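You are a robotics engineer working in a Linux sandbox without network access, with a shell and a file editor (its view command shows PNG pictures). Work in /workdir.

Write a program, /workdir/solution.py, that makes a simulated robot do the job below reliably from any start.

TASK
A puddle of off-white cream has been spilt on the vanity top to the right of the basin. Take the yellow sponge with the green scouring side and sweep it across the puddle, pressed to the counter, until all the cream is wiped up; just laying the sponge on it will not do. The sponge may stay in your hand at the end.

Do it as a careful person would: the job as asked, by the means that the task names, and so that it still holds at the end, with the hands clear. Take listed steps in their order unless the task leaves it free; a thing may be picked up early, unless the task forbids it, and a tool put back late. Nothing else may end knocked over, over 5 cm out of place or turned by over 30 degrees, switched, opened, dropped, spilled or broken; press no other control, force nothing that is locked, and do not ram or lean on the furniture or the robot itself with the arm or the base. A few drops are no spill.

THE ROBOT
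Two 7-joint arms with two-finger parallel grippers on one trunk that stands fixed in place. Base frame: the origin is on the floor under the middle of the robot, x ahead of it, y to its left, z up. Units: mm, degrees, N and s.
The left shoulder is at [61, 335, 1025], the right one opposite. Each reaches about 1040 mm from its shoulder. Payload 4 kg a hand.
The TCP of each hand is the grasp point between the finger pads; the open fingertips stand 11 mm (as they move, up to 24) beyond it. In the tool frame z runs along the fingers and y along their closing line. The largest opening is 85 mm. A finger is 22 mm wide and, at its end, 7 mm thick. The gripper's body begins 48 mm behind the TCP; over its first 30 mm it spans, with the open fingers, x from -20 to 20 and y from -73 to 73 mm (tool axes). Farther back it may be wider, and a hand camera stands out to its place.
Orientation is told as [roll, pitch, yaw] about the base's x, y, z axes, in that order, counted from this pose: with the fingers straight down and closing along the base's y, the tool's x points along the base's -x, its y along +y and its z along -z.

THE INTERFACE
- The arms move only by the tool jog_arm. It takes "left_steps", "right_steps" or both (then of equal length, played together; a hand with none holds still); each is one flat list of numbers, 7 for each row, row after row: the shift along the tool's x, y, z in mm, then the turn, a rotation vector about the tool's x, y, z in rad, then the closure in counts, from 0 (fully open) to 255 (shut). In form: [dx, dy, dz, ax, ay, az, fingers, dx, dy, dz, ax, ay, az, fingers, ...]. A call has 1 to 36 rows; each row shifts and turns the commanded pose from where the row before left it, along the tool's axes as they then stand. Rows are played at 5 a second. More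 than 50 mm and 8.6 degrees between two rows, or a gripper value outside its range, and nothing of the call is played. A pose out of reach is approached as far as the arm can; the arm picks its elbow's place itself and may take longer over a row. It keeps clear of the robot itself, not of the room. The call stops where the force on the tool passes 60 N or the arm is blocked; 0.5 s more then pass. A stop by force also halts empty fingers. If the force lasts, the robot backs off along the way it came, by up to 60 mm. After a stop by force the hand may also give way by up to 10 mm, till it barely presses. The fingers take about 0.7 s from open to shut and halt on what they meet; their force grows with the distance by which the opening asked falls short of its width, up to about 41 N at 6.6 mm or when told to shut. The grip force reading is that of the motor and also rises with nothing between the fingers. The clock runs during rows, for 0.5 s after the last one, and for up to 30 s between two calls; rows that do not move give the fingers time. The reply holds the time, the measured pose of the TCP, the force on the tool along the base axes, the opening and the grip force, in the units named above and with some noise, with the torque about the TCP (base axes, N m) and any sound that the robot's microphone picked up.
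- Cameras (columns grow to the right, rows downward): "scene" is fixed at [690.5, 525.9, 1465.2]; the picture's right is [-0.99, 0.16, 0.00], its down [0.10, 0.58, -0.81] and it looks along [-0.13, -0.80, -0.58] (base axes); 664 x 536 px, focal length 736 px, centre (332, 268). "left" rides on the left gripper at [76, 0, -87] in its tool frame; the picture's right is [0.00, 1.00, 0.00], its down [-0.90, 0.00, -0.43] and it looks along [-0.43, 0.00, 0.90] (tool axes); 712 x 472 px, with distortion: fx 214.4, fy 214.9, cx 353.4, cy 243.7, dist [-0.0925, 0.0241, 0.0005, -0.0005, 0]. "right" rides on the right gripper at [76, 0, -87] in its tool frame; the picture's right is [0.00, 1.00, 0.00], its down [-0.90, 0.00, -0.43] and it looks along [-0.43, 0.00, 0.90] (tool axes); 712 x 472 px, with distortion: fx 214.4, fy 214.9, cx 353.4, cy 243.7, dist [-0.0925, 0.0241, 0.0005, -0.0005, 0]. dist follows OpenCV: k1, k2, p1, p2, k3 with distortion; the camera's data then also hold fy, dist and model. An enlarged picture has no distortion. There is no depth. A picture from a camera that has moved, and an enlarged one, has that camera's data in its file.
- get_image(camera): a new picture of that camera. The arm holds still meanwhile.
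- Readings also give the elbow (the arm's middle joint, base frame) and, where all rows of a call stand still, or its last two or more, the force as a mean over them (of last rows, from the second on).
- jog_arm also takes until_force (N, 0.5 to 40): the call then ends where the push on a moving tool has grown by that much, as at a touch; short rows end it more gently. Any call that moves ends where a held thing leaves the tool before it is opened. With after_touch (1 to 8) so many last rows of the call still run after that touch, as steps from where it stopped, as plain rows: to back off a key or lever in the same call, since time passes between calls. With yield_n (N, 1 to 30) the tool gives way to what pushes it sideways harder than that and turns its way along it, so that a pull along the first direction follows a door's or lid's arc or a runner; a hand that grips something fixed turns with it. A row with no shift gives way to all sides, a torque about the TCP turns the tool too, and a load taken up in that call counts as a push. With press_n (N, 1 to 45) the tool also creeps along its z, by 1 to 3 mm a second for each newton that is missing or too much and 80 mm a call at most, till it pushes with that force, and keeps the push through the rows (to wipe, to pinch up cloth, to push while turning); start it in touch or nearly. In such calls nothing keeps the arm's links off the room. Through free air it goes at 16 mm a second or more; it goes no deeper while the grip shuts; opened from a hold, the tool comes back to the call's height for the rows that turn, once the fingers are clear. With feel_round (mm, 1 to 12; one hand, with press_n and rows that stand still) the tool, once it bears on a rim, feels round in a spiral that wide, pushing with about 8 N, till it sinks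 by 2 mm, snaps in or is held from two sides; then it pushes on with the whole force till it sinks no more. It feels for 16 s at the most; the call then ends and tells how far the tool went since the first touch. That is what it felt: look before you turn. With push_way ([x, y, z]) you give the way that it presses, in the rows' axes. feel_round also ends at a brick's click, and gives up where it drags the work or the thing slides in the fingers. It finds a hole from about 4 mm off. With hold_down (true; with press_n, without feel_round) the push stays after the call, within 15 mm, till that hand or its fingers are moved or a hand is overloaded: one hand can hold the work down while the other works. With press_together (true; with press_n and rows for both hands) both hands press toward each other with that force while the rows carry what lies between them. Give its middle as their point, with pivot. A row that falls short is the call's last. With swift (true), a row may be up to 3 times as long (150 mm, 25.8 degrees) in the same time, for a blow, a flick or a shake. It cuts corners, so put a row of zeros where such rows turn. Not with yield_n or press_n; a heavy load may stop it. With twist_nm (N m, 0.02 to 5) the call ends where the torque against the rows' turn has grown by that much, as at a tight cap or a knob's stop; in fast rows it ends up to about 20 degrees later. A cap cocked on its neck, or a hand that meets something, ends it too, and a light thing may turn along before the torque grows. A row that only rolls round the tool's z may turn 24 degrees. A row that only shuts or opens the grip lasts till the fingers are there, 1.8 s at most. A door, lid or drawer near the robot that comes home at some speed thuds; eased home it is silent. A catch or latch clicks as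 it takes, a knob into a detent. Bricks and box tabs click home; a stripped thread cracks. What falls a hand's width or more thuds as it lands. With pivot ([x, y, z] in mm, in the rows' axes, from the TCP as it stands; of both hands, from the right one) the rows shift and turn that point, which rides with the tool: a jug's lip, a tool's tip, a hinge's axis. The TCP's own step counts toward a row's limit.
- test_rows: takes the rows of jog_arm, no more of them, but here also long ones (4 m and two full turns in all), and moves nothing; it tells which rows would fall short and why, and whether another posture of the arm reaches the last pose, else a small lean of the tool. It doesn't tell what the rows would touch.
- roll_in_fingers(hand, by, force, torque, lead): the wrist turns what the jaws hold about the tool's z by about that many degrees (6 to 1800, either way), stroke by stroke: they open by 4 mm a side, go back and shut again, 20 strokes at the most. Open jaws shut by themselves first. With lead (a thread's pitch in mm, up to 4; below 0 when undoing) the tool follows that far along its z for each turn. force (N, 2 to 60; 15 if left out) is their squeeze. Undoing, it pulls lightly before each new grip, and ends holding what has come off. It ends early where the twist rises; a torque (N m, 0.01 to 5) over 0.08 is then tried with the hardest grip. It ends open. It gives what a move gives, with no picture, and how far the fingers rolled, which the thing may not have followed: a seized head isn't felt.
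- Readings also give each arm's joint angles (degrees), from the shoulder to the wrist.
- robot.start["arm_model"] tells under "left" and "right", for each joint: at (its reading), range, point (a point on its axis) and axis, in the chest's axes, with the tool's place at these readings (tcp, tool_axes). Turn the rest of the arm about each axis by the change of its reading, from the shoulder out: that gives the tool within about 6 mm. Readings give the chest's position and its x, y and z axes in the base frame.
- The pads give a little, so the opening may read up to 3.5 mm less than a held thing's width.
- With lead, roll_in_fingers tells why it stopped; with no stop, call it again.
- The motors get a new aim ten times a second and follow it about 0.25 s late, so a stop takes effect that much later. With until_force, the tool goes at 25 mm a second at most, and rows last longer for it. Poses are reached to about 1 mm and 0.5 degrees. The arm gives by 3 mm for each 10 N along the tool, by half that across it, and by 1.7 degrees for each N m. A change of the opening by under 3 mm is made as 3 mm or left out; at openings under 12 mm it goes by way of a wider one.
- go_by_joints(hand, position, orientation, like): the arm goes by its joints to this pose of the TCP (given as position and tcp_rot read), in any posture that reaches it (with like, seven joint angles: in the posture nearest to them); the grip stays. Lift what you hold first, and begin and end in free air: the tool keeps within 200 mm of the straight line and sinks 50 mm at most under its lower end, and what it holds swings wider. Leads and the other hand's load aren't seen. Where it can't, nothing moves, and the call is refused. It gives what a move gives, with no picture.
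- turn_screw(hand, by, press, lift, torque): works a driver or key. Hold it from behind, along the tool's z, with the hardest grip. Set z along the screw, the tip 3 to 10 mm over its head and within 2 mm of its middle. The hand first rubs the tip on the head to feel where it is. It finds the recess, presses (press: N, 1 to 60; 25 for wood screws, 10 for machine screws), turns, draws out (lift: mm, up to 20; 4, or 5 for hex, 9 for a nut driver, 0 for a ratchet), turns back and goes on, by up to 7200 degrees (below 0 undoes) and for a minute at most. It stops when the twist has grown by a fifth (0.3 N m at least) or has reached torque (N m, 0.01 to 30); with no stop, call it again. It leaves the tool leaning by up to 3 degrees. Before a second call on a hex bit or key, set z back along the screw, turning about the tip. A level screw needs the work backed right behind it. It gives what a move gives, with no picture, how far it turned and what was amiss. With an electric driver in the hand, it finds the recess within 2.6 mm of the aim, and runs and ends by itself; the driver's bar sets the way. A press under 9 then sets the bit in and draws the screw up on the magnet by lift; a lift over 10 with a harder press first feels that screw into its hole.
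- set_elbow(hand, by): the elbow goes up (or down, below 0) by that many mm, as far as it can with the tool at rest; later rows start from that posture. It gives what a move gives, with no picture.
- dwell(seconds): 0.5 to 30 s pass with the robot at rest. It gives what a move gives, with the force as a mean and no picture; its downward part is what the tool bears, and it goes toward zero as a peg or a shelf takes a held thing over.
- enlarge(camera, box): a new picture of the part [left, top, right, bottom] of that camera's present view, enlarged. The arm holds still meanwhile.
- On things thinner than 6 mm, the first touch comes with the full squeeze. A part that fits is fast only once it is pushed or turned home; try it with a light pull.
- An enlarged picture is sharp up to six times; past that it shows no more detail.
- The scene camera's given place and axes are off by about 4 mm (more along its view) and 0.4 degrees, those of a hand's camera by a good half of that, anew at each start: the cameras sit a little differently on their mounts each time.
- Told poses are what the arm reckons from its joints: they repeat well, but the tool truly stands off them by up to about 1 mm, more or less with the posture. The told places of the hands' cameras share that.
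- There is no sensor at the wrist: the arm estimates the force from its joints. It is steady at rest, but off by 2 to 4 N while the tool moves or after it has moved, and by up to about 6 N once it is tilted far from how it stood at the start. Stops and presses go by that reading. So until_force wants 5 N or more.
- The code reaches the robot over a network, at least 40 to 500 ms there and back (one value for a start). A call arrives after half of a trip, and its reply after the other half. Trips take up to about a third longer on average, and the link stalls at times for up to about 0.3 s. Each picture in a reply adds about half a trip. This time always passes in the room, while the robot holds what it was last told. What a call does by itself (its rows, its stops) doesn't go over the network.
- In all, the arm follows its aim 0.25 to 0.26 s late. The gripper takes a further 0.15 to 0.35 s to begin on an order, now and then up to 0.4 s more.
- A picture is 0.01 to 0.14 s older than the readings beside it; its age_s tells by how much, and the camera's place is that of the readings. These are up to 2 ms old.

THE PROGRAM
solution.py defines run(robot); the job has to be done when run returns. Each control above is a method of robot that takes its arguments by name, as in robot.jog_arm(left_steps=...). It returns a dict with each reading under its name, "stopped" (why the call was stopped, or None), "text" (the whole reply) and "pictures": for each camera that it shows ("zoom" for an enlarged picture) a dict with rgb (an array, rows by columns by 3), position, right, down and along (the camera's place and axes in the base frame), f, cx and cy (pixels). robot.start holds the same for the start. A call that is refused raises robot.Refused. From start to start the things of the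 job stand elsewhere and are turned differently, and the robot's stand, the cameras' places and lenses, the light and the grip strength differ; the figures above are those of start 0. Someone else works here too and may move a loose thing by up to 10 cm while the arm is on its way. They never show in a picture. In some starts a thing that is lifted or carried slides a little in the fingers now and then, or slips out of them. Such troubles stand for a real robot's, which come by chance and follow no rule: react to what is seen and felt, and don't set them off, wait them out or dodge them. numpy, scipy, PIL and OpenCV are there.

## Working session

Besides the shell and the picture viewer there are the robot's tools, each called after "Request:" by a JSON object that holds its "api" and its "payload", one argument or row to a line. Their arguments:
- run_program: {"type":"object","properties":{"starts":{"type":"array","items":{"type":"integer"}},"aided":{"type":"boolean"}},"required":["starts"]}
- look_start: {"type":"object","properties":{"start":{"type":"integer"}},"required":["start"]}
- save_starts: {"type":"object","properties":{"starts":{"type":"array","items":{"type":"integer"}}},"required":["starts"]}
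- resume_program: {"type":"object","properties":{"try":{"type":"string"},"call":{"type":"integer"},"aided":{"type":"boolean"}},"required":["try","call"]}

Start 0 reads:
t: 0.0
left_position: [444.6, 118.4, 1106.3]
left_tcp_rot: [0.0, 0.0, 0.0]
left_ft_force: [0.0, 0.0, 0.0]
left_torque: [0.0, 0.0, 0.0]
left_opening: 85.1
left_finger_force: 0.1
left_joint angles: [10.8, 19.4, -26.8, 74.0, 8.6, 88.6, 143.5]
left_elbow: [195.9, 310.2, 1423.1]
right_position: [408.4, -211.3, 1109.1]
right_tcp_rot: [0.0, 0.0, 0.0]
right_ft_force: [0.0, 0.0, 0.0]
right_torque: [0.0, 0.0, 0.0]
right_opening: 85.1
right_finger_force: 0.1
right_joint angles: [-32.2, 18.1, -69.6, 85.3, 17.0, 88.2, 143.1]
right_elbow: [161.0, -405.1, 1426.0]
chest position: [-0.1, -0.1, 1024.8]
chest axes: [[1.0, -0.0002, 0.0], [0.0002, 1.0, 0.0], [0.0, 0.0, 1.0]]
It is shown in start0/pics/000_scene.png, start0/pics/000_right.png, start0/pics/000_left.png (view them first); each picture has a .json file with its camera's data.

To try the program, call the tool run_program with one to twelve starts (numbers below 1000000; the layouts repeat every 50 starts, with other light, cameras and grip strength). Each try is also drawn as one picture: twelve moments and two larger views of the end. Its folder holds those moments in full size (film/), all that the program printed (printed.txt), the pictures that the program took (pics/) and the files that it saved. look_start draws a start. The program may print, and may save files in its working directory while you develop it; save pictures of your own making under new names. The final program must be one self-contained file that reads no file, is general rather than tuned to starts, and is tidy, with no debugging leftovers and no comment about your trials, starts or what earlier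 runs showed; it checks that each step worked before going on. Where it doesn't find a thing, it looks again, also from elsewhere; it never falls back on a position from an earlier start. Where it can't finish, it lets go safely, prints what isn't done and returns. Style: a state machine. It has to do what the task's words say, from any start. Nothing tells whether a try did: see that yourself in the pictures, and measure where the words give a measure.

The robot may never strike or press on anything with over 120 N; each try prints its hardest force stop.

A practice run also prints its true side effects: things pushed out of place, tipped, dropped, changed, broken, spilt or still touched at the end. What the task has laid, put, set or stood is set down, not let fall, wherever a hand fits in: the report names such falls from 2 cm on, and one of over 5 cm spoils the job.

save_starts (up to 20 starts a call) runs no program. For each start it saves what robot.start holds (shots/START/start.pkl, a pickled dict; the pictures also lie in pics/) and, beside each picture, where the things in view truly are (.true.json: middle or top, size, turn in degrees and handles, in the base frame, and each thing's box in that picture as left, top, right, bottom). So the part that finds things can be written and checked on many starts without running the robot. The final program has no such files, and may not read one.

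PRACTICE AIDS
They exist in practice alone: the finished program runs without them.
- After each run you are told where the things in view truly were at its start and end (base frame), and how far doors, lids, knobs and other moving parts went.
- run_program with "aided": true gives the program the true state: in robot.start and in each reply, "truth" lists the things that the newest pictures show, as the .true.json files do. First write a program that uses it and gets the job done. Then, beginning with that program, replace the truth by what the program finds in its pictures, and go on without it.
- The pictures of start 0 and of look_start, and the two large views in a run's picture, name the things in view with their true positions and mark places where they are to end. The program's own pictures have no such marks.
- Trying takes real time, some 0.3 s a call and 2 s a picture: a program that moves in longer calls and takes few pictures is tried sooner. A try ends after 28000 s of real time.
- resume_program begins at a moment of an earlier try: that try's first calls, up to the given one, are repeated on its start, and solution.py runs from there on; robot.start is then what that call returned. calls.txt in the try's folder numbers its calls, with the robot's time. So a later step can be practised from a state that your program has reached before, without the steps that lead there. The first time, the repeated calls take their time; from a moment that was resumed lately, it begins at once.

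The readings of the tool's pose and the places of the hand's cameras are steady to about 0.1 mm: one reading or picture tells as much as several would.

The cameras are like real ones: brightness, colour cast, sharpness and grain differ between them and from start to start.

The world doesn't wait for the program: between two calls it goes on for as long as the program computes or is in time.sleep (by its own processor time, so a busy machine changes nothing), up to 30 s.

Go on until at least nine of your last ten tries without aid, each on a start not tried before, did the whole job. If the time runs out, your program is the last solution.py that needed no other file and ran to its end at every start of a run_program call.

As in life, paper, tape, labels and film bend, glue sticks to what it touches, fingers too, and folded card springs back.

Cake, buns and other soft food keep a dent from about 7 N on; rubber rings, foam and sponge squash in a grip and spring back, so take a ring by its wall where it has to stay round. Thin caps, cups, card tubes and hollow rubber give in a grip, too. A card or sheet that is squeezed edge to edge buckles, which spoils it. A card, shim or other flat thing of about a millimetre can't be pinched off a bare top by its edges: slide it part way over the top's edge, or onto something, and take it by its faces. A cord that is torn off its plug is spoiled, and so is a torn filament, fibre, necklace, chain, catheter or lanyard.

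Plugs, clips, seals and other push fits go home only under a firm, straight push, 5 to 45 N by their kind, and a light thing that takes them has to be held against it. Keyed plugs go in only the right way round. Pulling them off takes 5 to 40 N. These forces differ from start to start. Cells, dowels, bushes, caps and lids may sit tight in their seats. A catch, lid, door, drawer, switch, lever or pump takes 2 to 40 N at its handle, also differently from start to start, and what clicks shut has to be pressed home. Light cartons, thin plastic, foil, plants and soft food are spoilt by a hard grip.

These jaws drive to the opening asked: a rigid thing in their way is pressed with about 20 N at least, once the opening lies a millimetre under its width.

```bash
cd /workdir; ls -laR . | head -50; cat start0/pics/*.json
```

```text
.:
total 16
drwxr-xr-x  4 agent agent 4096 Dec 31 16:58 .
drwxr-xr-x 22 root  root  4096 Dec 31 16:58 ..
drwxr-xr-x  2 agent agent 4096 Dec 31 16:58 pics
drwxr-xr-x  3 agent agent 4096 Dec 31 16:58 start0

./pics:
total 8
drwxr-xr-x 2 agent agent 4096 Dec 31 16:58 .
drwxr-xr-x 4 agent agent 4096 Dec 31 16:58 ..

./start0:
total 12
drwxr-xr-x 3 agent agent 4096 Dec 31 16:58 .
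drwxr-xr-x 4 agent agent 4096 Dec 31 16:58 ..
drwxr-xr-x 2 agent agent 4096 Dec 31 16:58 pics

./start0/pics:
total 1364
drwxr-xr-x 2 agent agent   4096 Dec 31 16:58 .
drwxr-xr-x 3 agent agent   4096 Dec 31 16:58 ..
-rw-r--r-- 1 agent agent    273 Jan  1  1970 000_left.json
-rw-r--r-- 1 agent agent 483374 Jan  1  1970 000_left.png
-rw-r--r-- 1 agent agent    270 Jan  1  1970 000_right.json
-rw-r--r-- 1 agent agent 432577 Jan  1  1970 000_right.png
-rw-r--r-- 1 agent agent    196 Jan  1  1970 000_scene.json
-rw-r--r-- 1 agent agent 451820 Jan  1  1970 000_scene.png
{"position": [368.7, 118.4, 1193.1], "right": [-0.0013, 1.0, -0.0004], "down": [0.9017, 0.0014, 0.4323], "along": [0.4323, 0.0002, -0.9017], "f": 214.4, "cx": 353.4, "cy": 243.7, "fy": 214.9, "dist": [-0.0925, 0.0241, 0.0005, -0.0005, 0], "model": "radial", "age_s": 0.095}{"position": [332.8, -211.6, 1196.0], "right": [-0.001, 1.0, -0.0005], "down": [0.9016, 0.0011, 0.4326], "along": [0.4326, 0.0, -0.9016], "f": 214.4, "cx": 353.4, "cy": 243.7, "fy": 214.9, "dist": [-0.0925, 0.0241, 0.0005, -0.0005, 0], "model": "radial", "age_s": 0.099}{"position": [690.5, 525.9, 1465.2], "right": [-0.9864, 0.1642, 0.0], "down": [0.0958, 0.5756, -0.8121], "along": [-0.1333, -0.8011, -0.5835], "f": 736.3, "cx": 332.0, "cy": 268.0, "age_s": 0.092}
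```

View /workdir/start0/pics/000_scene.png

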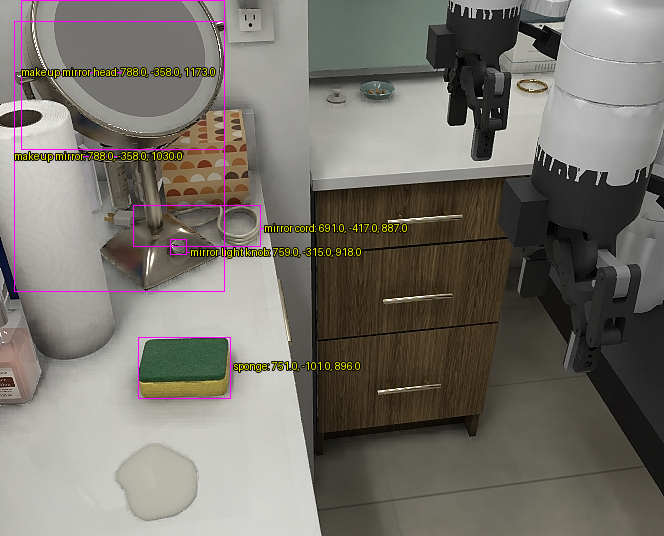

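View /workdir/start0/pics/000_right.png

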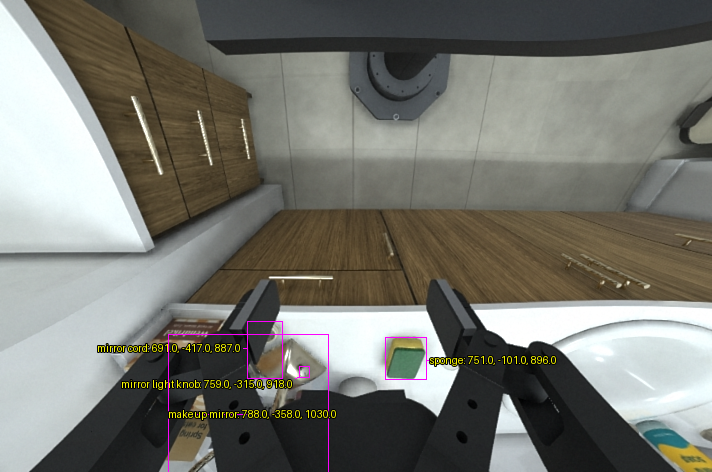

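View /workdir/start0/pics/000_left.png

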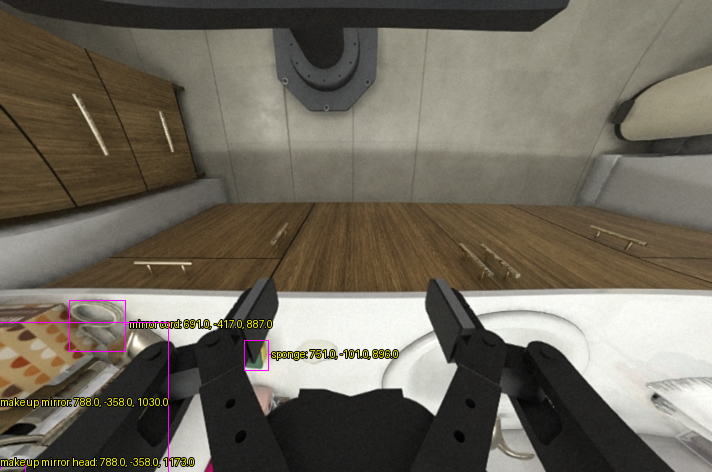

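Request:
{"api": "save_starts", "payload": {
  "starts": [0,1,2,3,4,5,6,7,8,9,10,11,12,13,14,15,16,17,18,19]
}}

```text
shots/0: start.pkl, pics/000_scene.true.json, pics/000_right.true.json, pics/000_left.true.json
shots/1: start.pkl, pics/000_scene.true.json, pics/000_right.true.json, pics/000_left.true.json
shots/2: start.pkl, pics/000_scene.true.json, pics/000_right.true.json, pics/000_left.true.json
shots/3: start.pkl, pics/000_scene.true.json, pics/000_right.true.json, pics/000_left.true.json
shots/4: start.pkl, pics/000_scene.true.json, pics/000_right.true.json, pics/000_left.true.json
shots/5: start.pkl, pics/000_scene.true.json, pics/000_right.true.json, pics/000_left.true.json
shots/6: start.pkl, pics/000_scene.true.json, pics/000_right.true.json, pics/000_left.true.json
shots/7: start.pkl, pics/000_scene.true.json, pics/000_right.true.json, pics/000_left.true.json
shots/8: start.pkl, pics/000_scene.true.json, pics/000_right.true.json, pics/000_left.true.json
shots/9: start.pkl, pics/000_scene.true.json, pics/000_right.true.json, pics/000_left.true.json
shots/10: start.pkl, pics/000_scene.true.json, pics/000_right.true.json, pics/000_left.true.json
shots/11: start.pkl, pics/000_scene.true.json, pics/000_right.true.json, pics/000_left.true.json
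shots/12: start.pkl, pics/000_scene.true.json, pics/000_right.true.json, pics/000_left.true.json
shots/13: start.pkl, pics/000_scene.true.json, pics/000_right.true.json, pics/000_left.true.json
shots/14: start.pkl, pics/000_scene.true.json, pics/000_right.true.json, pics/000_left.true.json
shots/15: start.pkl, pics/000_scene.true.json, pics/000_right.true.json, pics/000_left.true.json
shots/16: start.pkl, pics/000_scene.true.json, pics/000_right.true.json, pics/000_left.true.json
shots/17: start.pkl, pics/000_scene.true.json, pics/000_right.true.json, pics/000_left.true.json
shots/18: start.pkl, pics/000_scene.true.json, pics/000_right.true.json, pics/000_left.true.json
shots/19: start.pkl, pics/000_scene.true.json, pics/000_right.true.json, pics/000_left.true.json
```

```bash
cd /workdir; ls -R shots/1; cat shots/1/pics/000_scene.true.json; python3 -c "
import pickle
s=pickle.load(open('shots/1/start.pkl','rb'))
for k,v in s.items():
    if k=='pictures':
        for c,p in v.items(): print(c,{a:(b.shape if a=='rgb' else b) for a,b in p.items()})
    else: print(k,':',v)
"
python3 -c "
from PIL import Image
for b in (0,1):
  im=Image.new('RGB',(664*4,536*3))
  for i in range(10):
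    im.paste(Image.open(f'shots/{b*10+i}/pics/000_scene.png'),((i%4)*664,(i//4)*536))
  im.resize((1992,1206)).save(f'm{b}.png')
"; nproc; python3 -c "import cv2,scipy,numpy;print(cv2.__version__,scipy.__version__,numpy.__version__)"
```

```text
shots/1:
pics
start.pkl

shots/1/pics:
000_left.json
000_left.png
000_left.true.json
000_right.json
000_right.png
000_right.true.json
000_scene.json
000_scene.png
000_scene.true.json
{"time_s": 0.0, "things": [{"name": "sponge", "centre": [746.0, -50.0, 896.0], "corners": [[779.0, -93.0, 883.0], [773.0, -4.0, 897.0], [713.0, -7.0, 883.0], [719.0, -97.0, 883.0]], "top_z": 912.0, "box": [200, 309, 260, 372]}, {"name": "mirror cord", "centre": [741.0, -367.0, 887.0], "corners": [[878.0, -397.0, 888.0], [722.0, -312.0, 883.0], [695.0, -371.0, 893.0], [878.0, -397.0, 888.0]], "top_z": 896.0, "box": [103, 213, 205, 248]}, {"name": "night light", "centre": [679.0, -532.0, 1218.0], "size": [44.0, 104.0, 36.0], "yaw": 180.0, "tilt": 90, "foot_top_z": [1166.0, 1270.0], "box": [142, 0, 176, 54]}, {"name": "makeup mirror head", "centre": [838.0, -308.0, 1173.0], "handles": [[800.0, -251.0, 1082.0]], "moves": "turns", "axis": [0.83, 0.56, 0.0], "pivot": [838.0, -308.0, 1173.0], "now": 37.0, "shut_open": [-20.0, 200.0], "box": [20, 46, 173, 200]}, {"name": "mirror light knob", "centre": [809.0, -265.0, 918.0], "handles": [[808.0, -264.0, 919.0]], "moves": "turns", "axis": [0.39, -0.58, -0.71], "pivot": [812.0, -270.0, 911.0], "now": 0.0, "shut_open": [0.0, 90.0], "box": [148, 254, 159, 266]}]}stopped : None
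text : t: 0.0
left_position: [431.2, 160.4, 1115.5]
left_tcp_rot: [0.0, 0.0, 0.0]
left_ft_force: [0.0, 0.0, 0.0]
left_torque: [0.0, 0.0, 0.0]
left_opening: 85.1
left_finger_force: 0.1
left_joint angles: [-4.1, 16.7, -39.9, 78.0, 10.6, 89.0, 145.3]
left_elbow: [177.1, 345.1, 1429.0]
right_position: [409.8, -208.6, 1112.2]
right_tcp_rot: [0.0, 0.0, 0.0]
right_ft_force: [0.0, 0.0, 0.0]
right_torque: [0.0, 0.0, 0.0]
right_opening: 85.1
right_finger_force: 0.0
right_joint angles: [-31.2, 18.4, -69.1, 84.4, 17.1, 88.9, 142.7]
right_elbow: [163.1, -404.1, 1426.1]
chest position: [0.2, -0.0, 1024.8]
chest axes: [[1.0, -0.0002, 0.0], [0.0002, 1.0, 0.0], [0.0, 0.0, 1.0]]
t : 0.0
left_position : [431.2, 160.4, 1115.5]
left_tcp_rot : [0.0, 0.0, 0.0]
left_ft_force : [0.0, 0.0, 0.0]
left_torque : [0.0, 0.0, 0.0]
left_opening : 85.1
left_finger_force : 0.1
left_joint angles : [-4.1, 16.7, -39.9, 78.0, 10.6, 89.0, 145.3]
left_elbow : [177.1, 345.1, 1429.0]
right_position : [409.8, -208.6, 1112.2]
right_tcp_rot : [0.0, 0.0, 0.0]
right_ft_force : [0.0, 0.0, 0.0]
right_torque : [0.0, 0.0, 0.0]
right_opening : 85.1
right_finger_force : 0.0
right_joint angles : [-31.2, 18.4, -69.1, 84.4, 17.1, 88.9, 142.7]
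right_elbow : [163.1, -404.1, 1426.1]
chest position : [0.2, -0.0, 1024.8]
chest axes : [[1.0, -0.0002, 0.0], [0.0002, 1.0, 0.0], [0.0, 0.0, 1.0]]
scene {'position': array([ 936.9,  731.8, 1762.6]), 'right': array([-0.9011,  0.4335,  0.    ]), 'down': array([ 0.2899,  0.6026, -0.7435]), 'along': array([-0.3224, -0.67  , -0.6687]), 'f': 736.3, 'cx': 332.0, 'cy': 268.0, 'age_s': 0.035, 'rgb': (536, 664, 3)}
right {'position': array([ 333.8, -208.4, 1199.4]), 'right': array([ 2.e-04,  1.e+00, -8.e-04]), 'down': array([9.029e-01, 2.000e-04, 4.298e-01]), 'along': array([ 4.298e-01, -8.000e-04, -9.029e-01]), 'f': 214.4, 'cx': 353.4, 'cy': 243.7, 'fy': 214.9, 'dist': array([-0.0925,  0.0241,  0.0005, -0.0005,  0.    ]), 'model': 'radial', 'age_s': 0.037, 'rgb': (472, 712, 3)}
left {'position': array([ 355.5,  160.4, 1202.2]), 'right': array([ 1.0e-04,  1.0e+00, -1.5e-03]), 'down': array([9.029e-01, 5.000e-04, 4.298e-01]), 'along': array([ 0.4298, -0.0013, -0.9029]), 'f': 214.4, 'cx': 353.4, 'cy': 243.7, 'fy': 214.9, 'dist': array([-0.0925,  0.0241,  0.0005, -0.0005,  0.    ]), 'model': 'radial', 'age_s': 0.046, 'rgb': (472, 712, 3)}
arm_model : {'left': {'at': [-4.13, 16.73, -39.89, 77.96, 10.62, 89.04, 145.3], 'range': [[-175.0, 175.0], [-126.0, 126.0], [-175.0, 175.0], [2.0, 145.0], [-175.0, 175.0], [-117.0, 117.0], [-175.0, 175.0]], 'point': [[60.0, 330.0, -128.4], [59.6, 335.4, 0.0], [119.6, 346.1, 201.5], [176.4, 345.3, 404.1], [344.2, 221.4, 401.9], [431.1, 160.9, 400.2], [431.1, 160.7, 232.7]], 'axis': [[0.0, 0.0, -1.0], [-0.0719, 0.9974, 0.0], [0.2872, 0.0207, 0.9576], [0.5573, 0.8095, -0.1847], [0.8218, -0.5695, -0.0164], [0.5696, 0.8219, -0.0005], [0.0001, -0.0007, -1.0]], 'slides': [False, False, False, False, False, False, False], 'tcp': [431.1, 160.6, 90.7], 'tool_axes':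 [[-1.0, 0.0003, -0.0001], [0.0003, 1.0, -0.0007], [0.0001, -0.0007, -1.0]]}, 'right': {'at': [-31.22, 18.36, -69.13, 84.44, 17.12, 88.87, 142.74], 'range': [[-175.0, 175.0], [-126.0, 126.0], [-175.0, 175.0], [2.0, 145.0], [-175.0, 175.0], [-117.0, 117.0], [-175.0, 175.0]], 'point': [[60.0, -330.0, -128.4], [57.2, -334.6, 0.0], [110.6, -374.4, 199.7], [163.6, -403.9, 401.2], [325.8, -272.9, 399.0], [410.0, -208.6, 396.9], [409.9, -208.5, 229.4]], 'axis': [[0.0, 0.0, 1.0], [0.5184, 0.8551, 0.0], [-0.2693, 0.1633, -0.9491], [-0.5738, 0.7643, 0.2943], [-0.7959, -0.6051, 0.0197], [-0.6052, 0.7961, 0.0], [0.0, 0.0, 1.0]], 'slides': [False, False, False, False, False, False, False], 'tcp': [409.9, -208.5, 87.4], 'tool_axes': [[-1.0, 0.0004, 0.0], [0.0003, 1.0, 0.0], [0.0, 0.0, -1.0]]}}
2
4.12.0 1.16.1 2.3.5
```

View /workdir/m0.png

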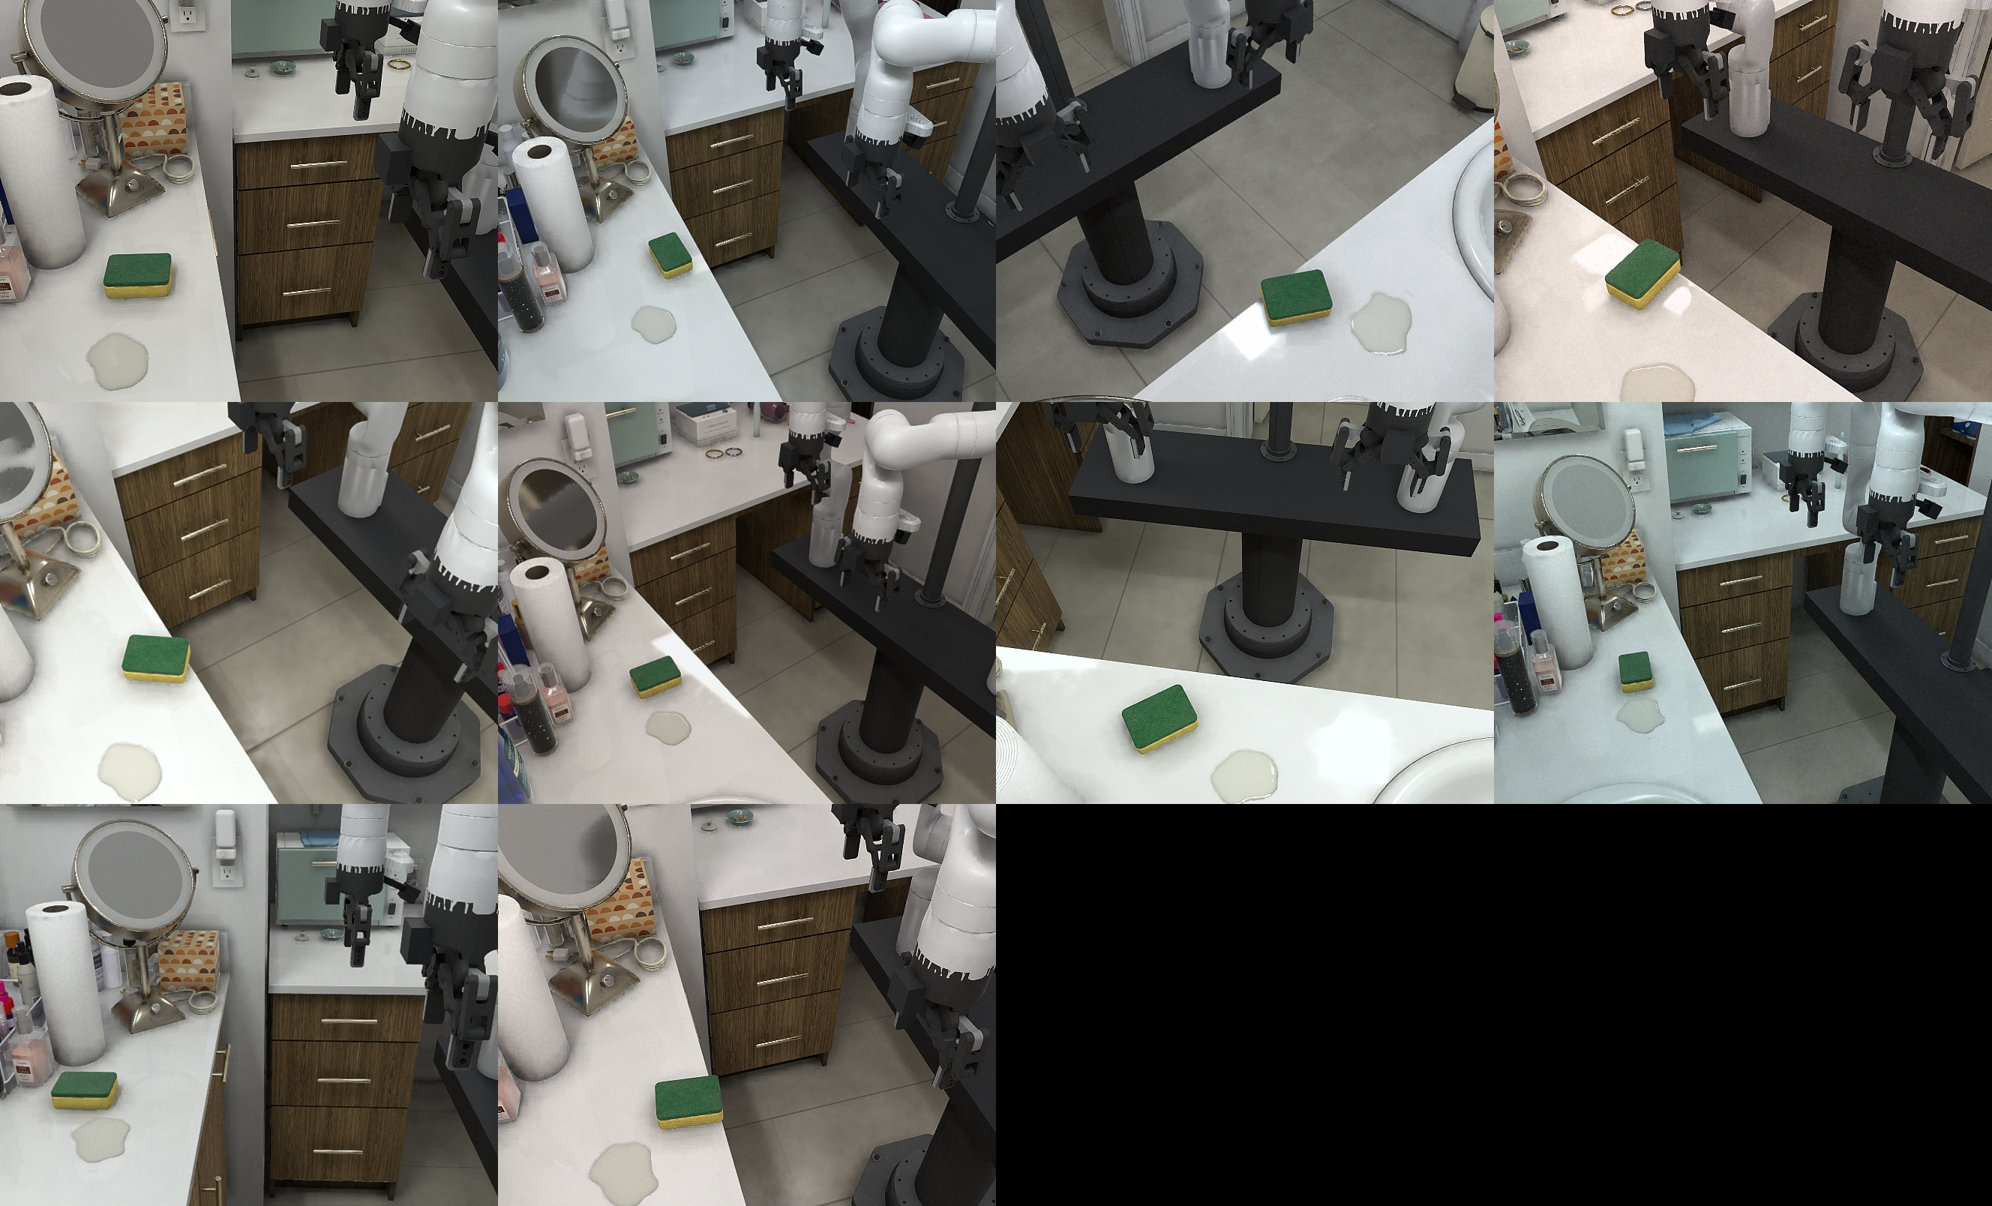

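View /workdir/m1.png

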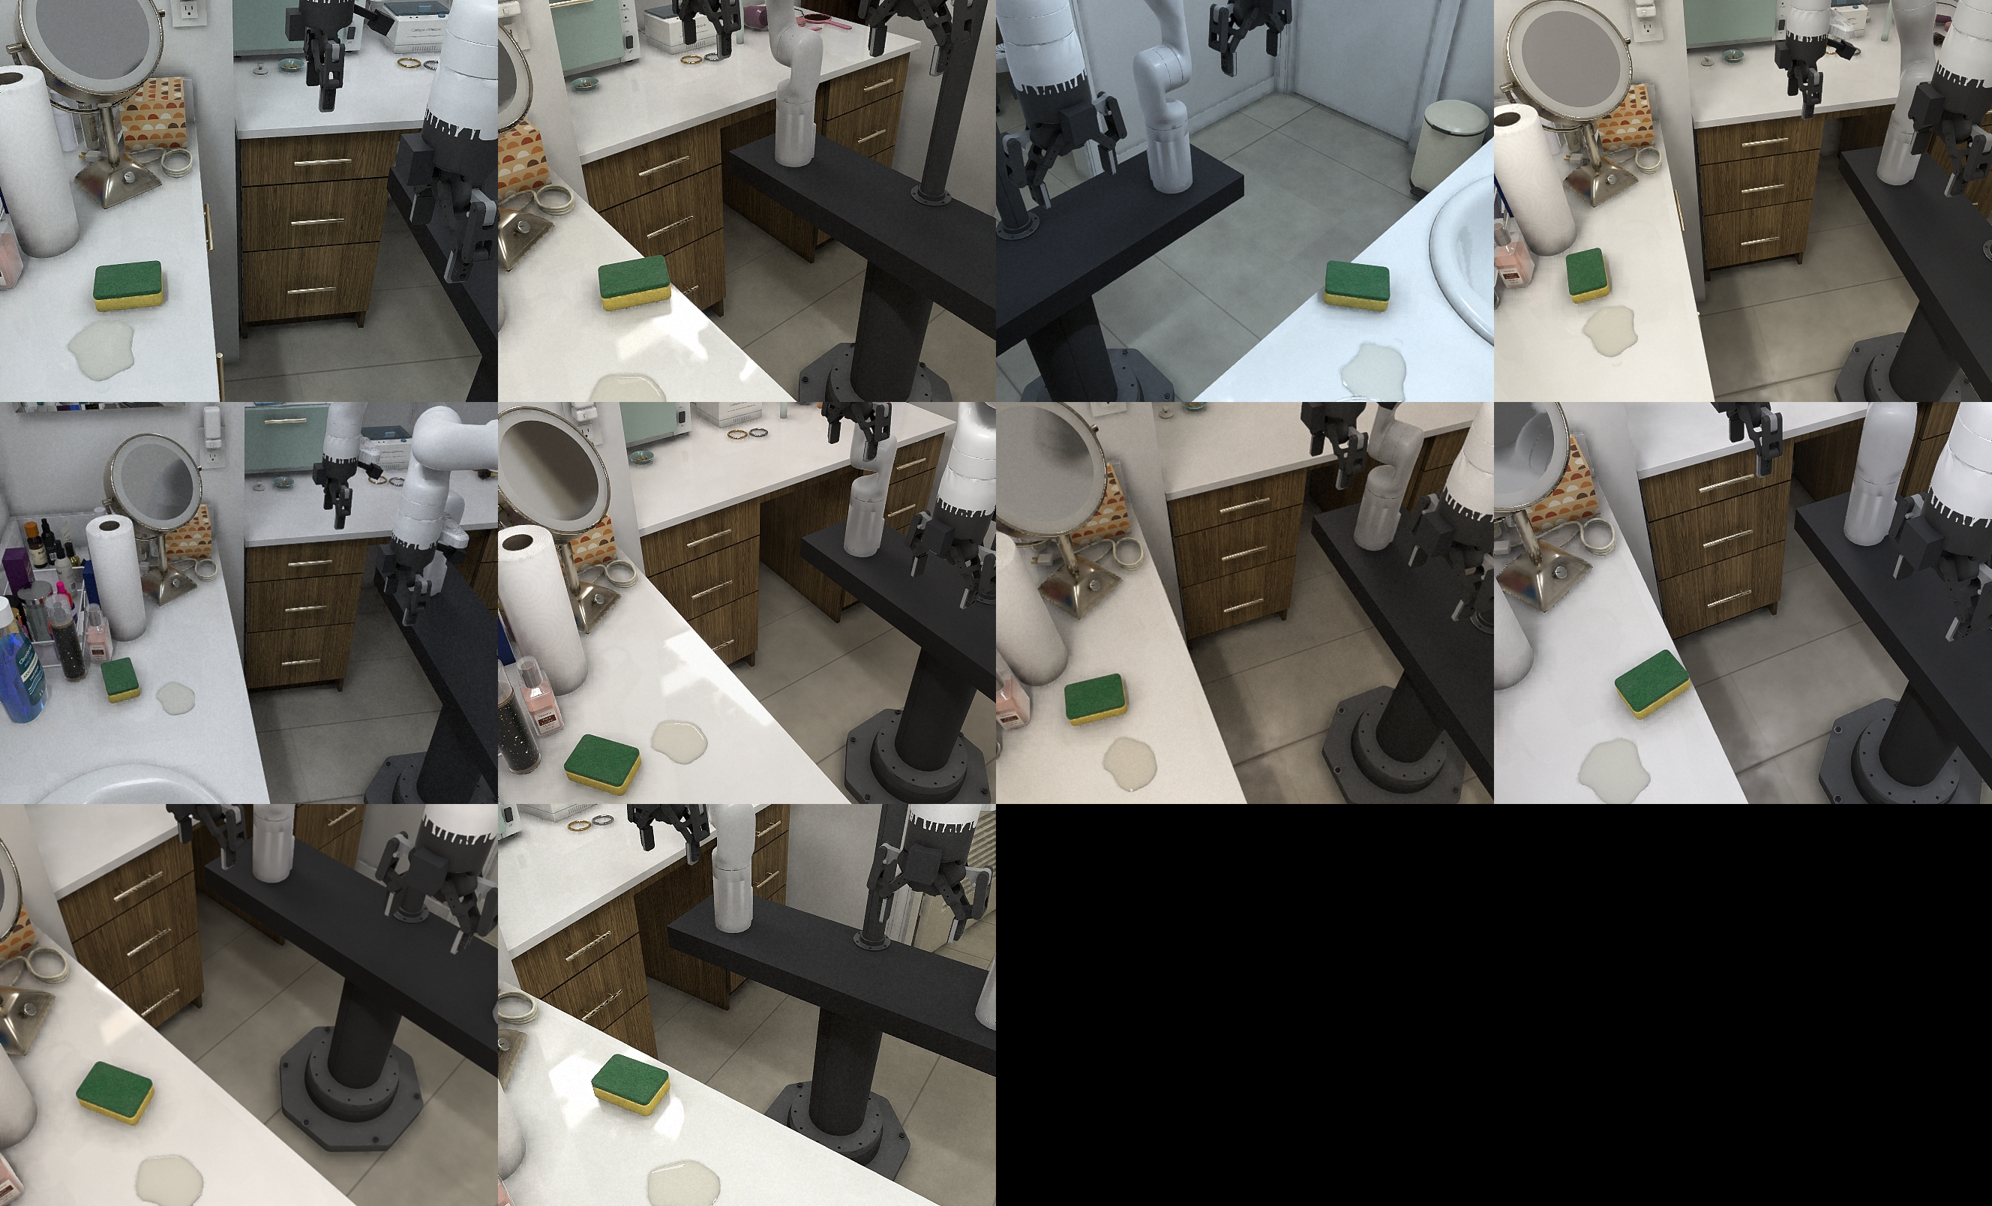

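```bash
cd /workdir; cat > util.py <<'E'
import pickle, json, numpy as np, cv2
def load(i): return pickle.load(open(f'shots/{i}/start.pkl','rb'))
def truth(i):
    d={}
    for c in ('scene','left','right'):
        for t in json.load(open(f'shots/{i}/pics/000_{c}.true.json'))['things']: d[t['name']]=t
    return d
def project(p,P):
    d=np.asarray(P,float)-np.asarray(p['position'])
    x=d@np.asarray(p['right']);y=d@np.asarray(p['down']);z=d@np.asarray(p['along'])
    z=np.where(z<1,np.nan,z)
    x=x/z;y=y/z
    if p.get('dist') is not None:
        k1,k2,p1,p2,k3=p['dist'];r=x*x+y*y;g=1+k1*r+k2*r*r+k3*r**3
        x,y=x*g+2*p1*x*y+p2*(r+2*x*x),y*g+p1*(r+2*y*y)+2*p2*x*y
    return np.stack([p['f']*x+p['cx'],p.get('fy',p['f'])*y+p['cy']],-1)
def top(p,z,x0=600,x1=1050,y0=-400,y1=350,s=1.0):
    X,Y=np.meshgrid(np.arange(x1,x0,-s),np.arange(y1,y0,-s),indexing='ij')
    uv=np.nan_to_num(project(p,np.stack([X,Y,np.full_like(X,z,dtype=float)],-1)),nan=-9).astype(np.float32)
    return cv2.remap(p['rgb'],uv[...,0]-.5,uv[...,1]-.5,cv2.INTER_LINEAR)
E
python3 -c "
from util import *
ims=[]
for i in range(20):
    s=load(i);t=truth(i);sp=t['sponge'];c=np.array(sp['corners'])
    e=c[1]-c[0];f=c[2]-c[1]
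    print(i,sp['centre'],sp['top_z'],c[:,2].min(),np.round([np.hypot(*e[:2]),np.hypot(*f[:2]),np.degrees(np.arctan2(e[1],e[0]))]),t.get('mirror light knob',{}).get('centre'),t.get('makeup mirror head',{}).get('centre'),s['left_position'],s['right_position'],s['pictures']['scene']['position'],list(t))
    im=top(s['pictures']['scene'],882,s=1.5);cv2.putText(im,str(i),(5,20),0,.7,(255,0,0),2);ims.append(im)
cv2.imwrite('m0.png',np.vstack([np.hstack(ims[i*4:i*4+4]) for i in range(5)])[...,::-1])
"
```

```text
0 [751.0, -101.0, 896.0] 912.0 883.0 [ 90.  60. 174.] [759.0, -315.0, 918.0] [788.0, -358.0, 1173.0] [444.6, 118.4, 1106.3] [408.4, -211.3, 1109.1] [ 690.5  525.9 1465.2] ['sponge', 'makeup mirror head', 'mirror light knob', 'mirror cord', 'makeup mirror']
1 [746.0, -50.0, 896.0] 912.0 883.0 [89. 60. 94.] [809.0, -265.0, 918.0] [838.0, -308.0, 1173.0] [431.2, 160.4, 1115.5] [409.8, -208.6, 1112.2] [ 936.9  731.8 1762.6] ['sponge', 'mirror cord', 'night light', 'makeup mirror head', 'mirror light knob']
2 [670.0, 15.0, 896.0] 912.0 883.0 [ 60.  90. 151.] [759.0, -265.0, 918.0] [788.0, -308.0, 1173.0] [427.6, 170.4, 1088.3] [418.5, -191.5, 1098.1] [ 904.  -279.  1632.2] ['sponge', 'mirror cord', 'mirror light knob', 'makeup mirror head', 'makeup mirror', 'tissue box']
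3 [623.0, -52.0, 896.0] 912.0 883.0 [61. 89. 98.] [709.0, -265.0, 918.0] [738.0, -308.0, 1173.0] [419.1, 190.2, 1133.0] [442.4, -125.6, 1068.5] [ 922.7  394.7 1485.1] ['sponge', 'mirror light knob', 'mirror cord', 'makeup mirror head', 'makeup mirror', 'paper towel roll', 'tissue box']
4 [672.0, -94.0, 896.0] 912.0 883.0 [ 90.  60. 143.] [759.0, -315.0, 918.0] [788.0, -358.0, 1173.0] [422.1, 180.8, 1097.5] [427.9, -168.1, 1121.9] [ 787.1  373.9 1624.1] ['sponge', 'makeup mirror head', 'mirror light knob', 'mirror cord']
5 [791.0, -76.0, 896.0] 912.0 883.0 [ 89.  61. 172.] None None [437.6, 143.0, 1099.8] [347.4, -144.0, 1160.8] [1104.2  664.6 1771.3] ['sponge']
6 [720.0, -93.0, 896.0] 912.0 883.0 [ 89.  61. 126.] [759.0, -315.0, 918.0] [788.0, -358.0, 1173.0] [423.8, 177.0, 1114.0] [405.2, -217.6, 1116.4] [1002.    74.4 1647.3] ['sponge', 'makeup mirror head', 'mirror cord', 'mirror light knob']
7 [763.0, -77.0, 896.0] 912.0 883.0 [ 60.  90. 173.] None None [341.5, 157.7, 1184.7] [346.3, -146.4, 1165.7] [ 869.2  878.4 1658.9] ['sponge']
8 [879.0, -9.0, 896.0] 912.0 883.0 [60. 90. 90.] [809.0, -265.0, 918.0] [838.0, -308.0, 1173.0] [395.1, 235.2, 1151.1] [435.2, -147.5, 1094.9] [ 578.2  733.  1430.9] ['sponge', 'mirror cord', 'mirror light knob', 'makeup mirror head', 'night light switch']
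9 [671.0, 61.0, 896.0] 912.0 883.0 [ 90.  60. 174.] None None [412.7, 202.3, 1093.8] [365.6, -88.1, 1152.9] [ 715.   541.5 1567.1] ['sponge']
10 [747.0, 43.0, 896.0] 912.0 883.0 [60. 90. 92.] [759.0, -215.0, 918.0] [788.0, -258.0, 1173.0] [397.7, 230.7, 1098.6] [446.2, -110.9, 1115.4] [ 644.   642.4 1463.5] ['sponge', 'makeup mirror head', 'mirror light knob', 'mirror cord', 'makeup mirror', 'paper towel roll']
11 [679.0, -15.0, 896.0] 912.0 883.0 [ 89.  60. 157.] [759.0, -215.0, 918.0] [788.0, -258.0, 1173.0] [345.6, 148.2, 1193.6] [428.9, -166.0, 1150.6] [ 927.4  537.8 1417.4] ['sponge', 'night light switch', 'makeup mirror head', 'night light', 'mirror cord', 'mirror light knob', 'makeup mirror', 'tissue box']
12 [624.0, 238.0, 896.0] 912.0 883.0 [ 60.  89. 124.] [709.0, -215.0, 918.0] [738.0, -258.0, 1173.0] [371.6, 272.0, 1173.2] [373.5, -42.4, 1119.3] [ 896.2 -276.4 1528.5] ['sponge', 'makeup mirror head', 'mirror light knob', 'mirror cord']
13 [864.0, -25.0, 896.0] 912.0 883.0 [90. 60. 96.] [809.0, -265.0, 918.0] [838.0, -308.0, 1173.0] [346.8, 145.6, 1189.7] [413.9, -201.7, 1097.2] [ 720.   569.8 1580.2] ['sponge', 'mirror cord', 'mirror light knob', 'night light', 'makeup mirror head']
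14 [944.0, 86.0, 896.0] 912.0 883.0 [ 89.  59. 103.] [809.0, -215.0, 918.0] [838.0, -258.0, 1173.0] [411.7, 204.7, 1134.2] [442.2, -125.6, 1137.3] [ 807.2  937.9 1744.2] ['sponge', 'makeup mirror head', 'mirror cord', 'night light', 'mirror light knob']
15 [948.0, 24.0, 896.0] 912.0 883.0 [ 90.  61. 127.] None None [429.3, 164.4, 1094.2] [352.8, -132.0, 1186.5] [1038.5  528.  1594.3] ['sponge']
16 [807.0, -32.0, 896.0] 912.0 883.0 [ 90.  60. 174.] None None [347.2, 145.6, 1193.3] [348.5, -141.8, 1175.8] [ 730.2  440.3 1676.5] ['sponge']
17 [636.0, -58.0, 896.0] 912.0 883.0 [ 60.  90. 104.] [709.0, -315.0, 918.0] [738.0, -358.0, 1173.0] [354.8, 126.4, 1154.0] [401.1, -225.1, 1127.7] [ 696.2  383.8 1612.3] ['sponge', 'makeup mirror head', 'mirror light knob', 'mirror cord', 'makeup mirror', 'tissue box', 'paper towel roll']
18 [750.0, -10.0, 896.0] 912.0 883.0 [ 90.  61. 112.] [759.0, -215.0, 918.0] [788.0, -258.0, 1173.0] [404.8, 219.2, 1147.6] [440.6, -130.9, 1101.1] [ 909.6  403.7 1603.7] ['sponge', 'makeup mirror head', 'mirror light knob', 'mirror cord', 'makeup mirror', 'tissue box']
19 [699.0, -67.0, 896.0] 912.0 883.0 [90. 60. 98.] [759.0, -265.0, 918.0] [788.0, -308.0, 1173.0] [408.4, 210.8, 1109.0] [411.2, -205.8, 1107.5] [1050.5  367.  1496.4] ['sponge', 'mirror cord', 'makeup mirror head', 'mirror light knob', 'makeup mirror', 'tissue box']
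```

View /workdir/m0.png

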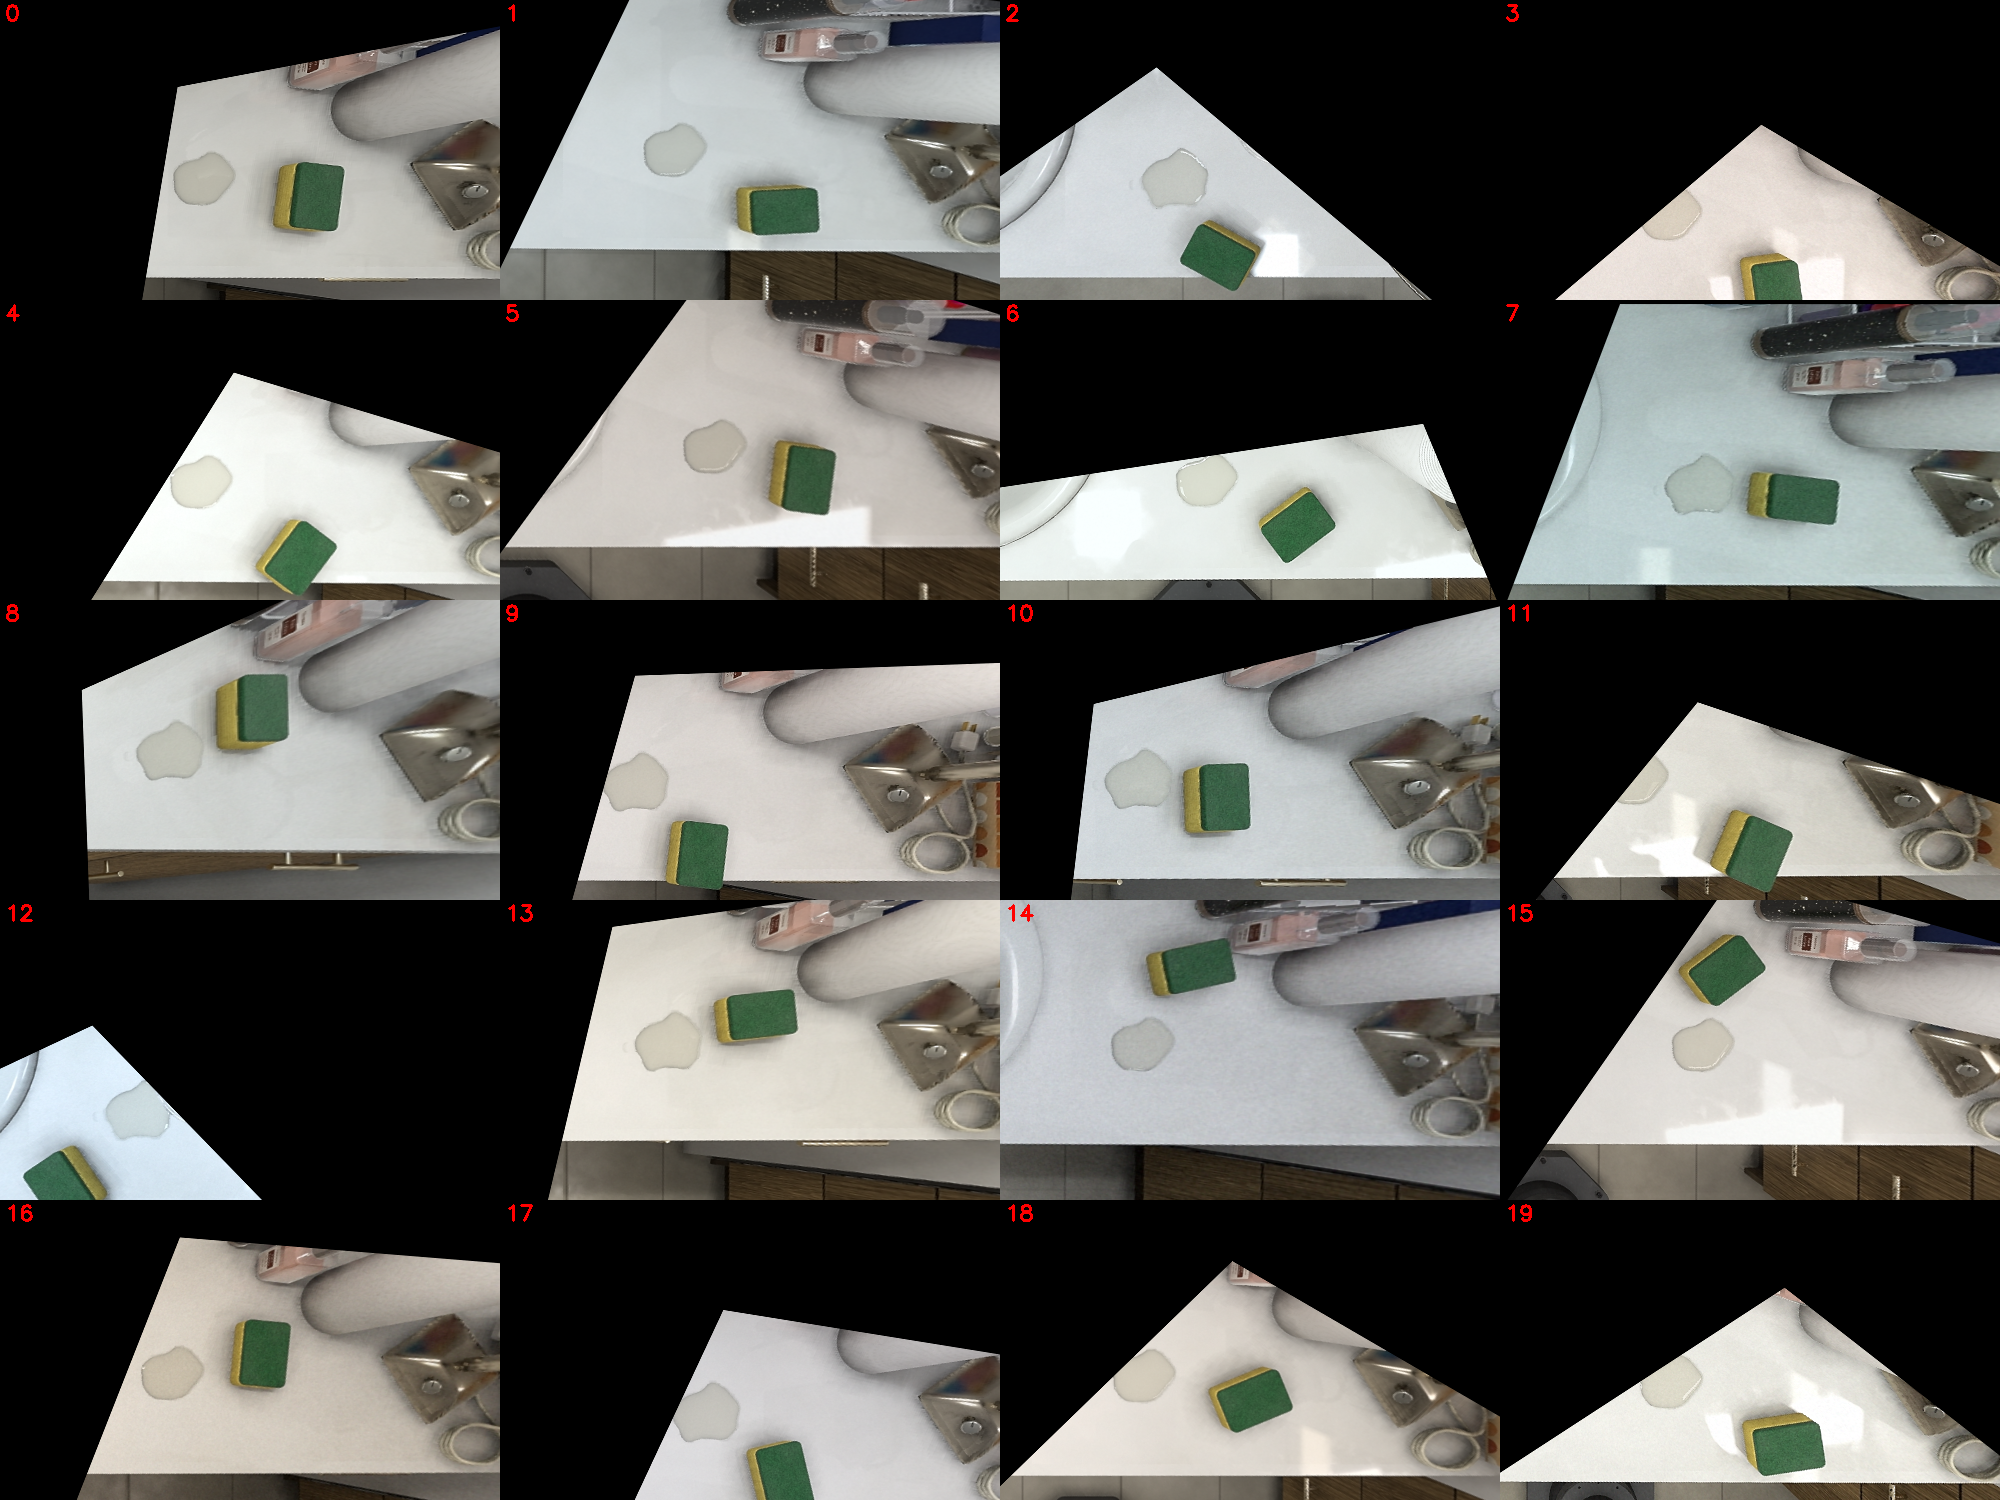

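Request:
{"api": "save_starts", "payload": {
  "starts": [20,21,22,23,24,25,26,27,28,29,30,31,32,33,34]
}}

```text
shots/20: start.pkl, pics/000_scene.true.json, pics/000_right.true.json, pics/000_left.true.json
shots/21: start.pkl, pics/000_scene.true.json, pics/000_right.true.json, pics/000_left.true.json
shots/22: start.pkl, pics/000_scene.true.json, pics/000_right.true.json, pics/000_left.true.json
shots/23: start.pkl, pics/000_scene.true.json, pics/000_right.true.json, pics/000_left.true.json
shots/24: start.pkl, pics/000_scene.true.json, pics/000_right.true.json, pics/000_left.true.json
shots/25: start.pkl, pics/000_scene.true.json, pics/000_right.true.json, pics/000_left.true.json
shots/26: start.pkl, pics/000_scene.true.json, pics/000_right.true.json, pics/000_left.true.json
shots/27: start.pkl, pics/000_scene.true.json, pics/000_right.true.json, pics/000_left.true.json
shots/28: start.pkl, pics/000_scene.true.json, pics/000_right.true.json, pics/000_left.true.json
shots/29: start.pkl, pics/000_scene.true.json, pics/000_right.true.json, pics/000_left.true.json
shots/30: start.pkl, pics/000_scene.true.json, pics/000_right.true.json, pics/000_left.true.json
shots/31: start.pkl, pics/000_scene.true.json, pics/000_right.true.json, pics/000_left.true.json
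shots/32: start.pkl, pics/000_scene.true.json, pics/000_right.true.json, pics/000_left.true.json
shots/33: start.pkl, pics/000_scene.true.json, pics/000_right.true.json, pics/000_left.true.json
shots/34: start.pkl, pics/000_scene.true.json, pics/000_right.true.json, pics/000_left.true.json
```

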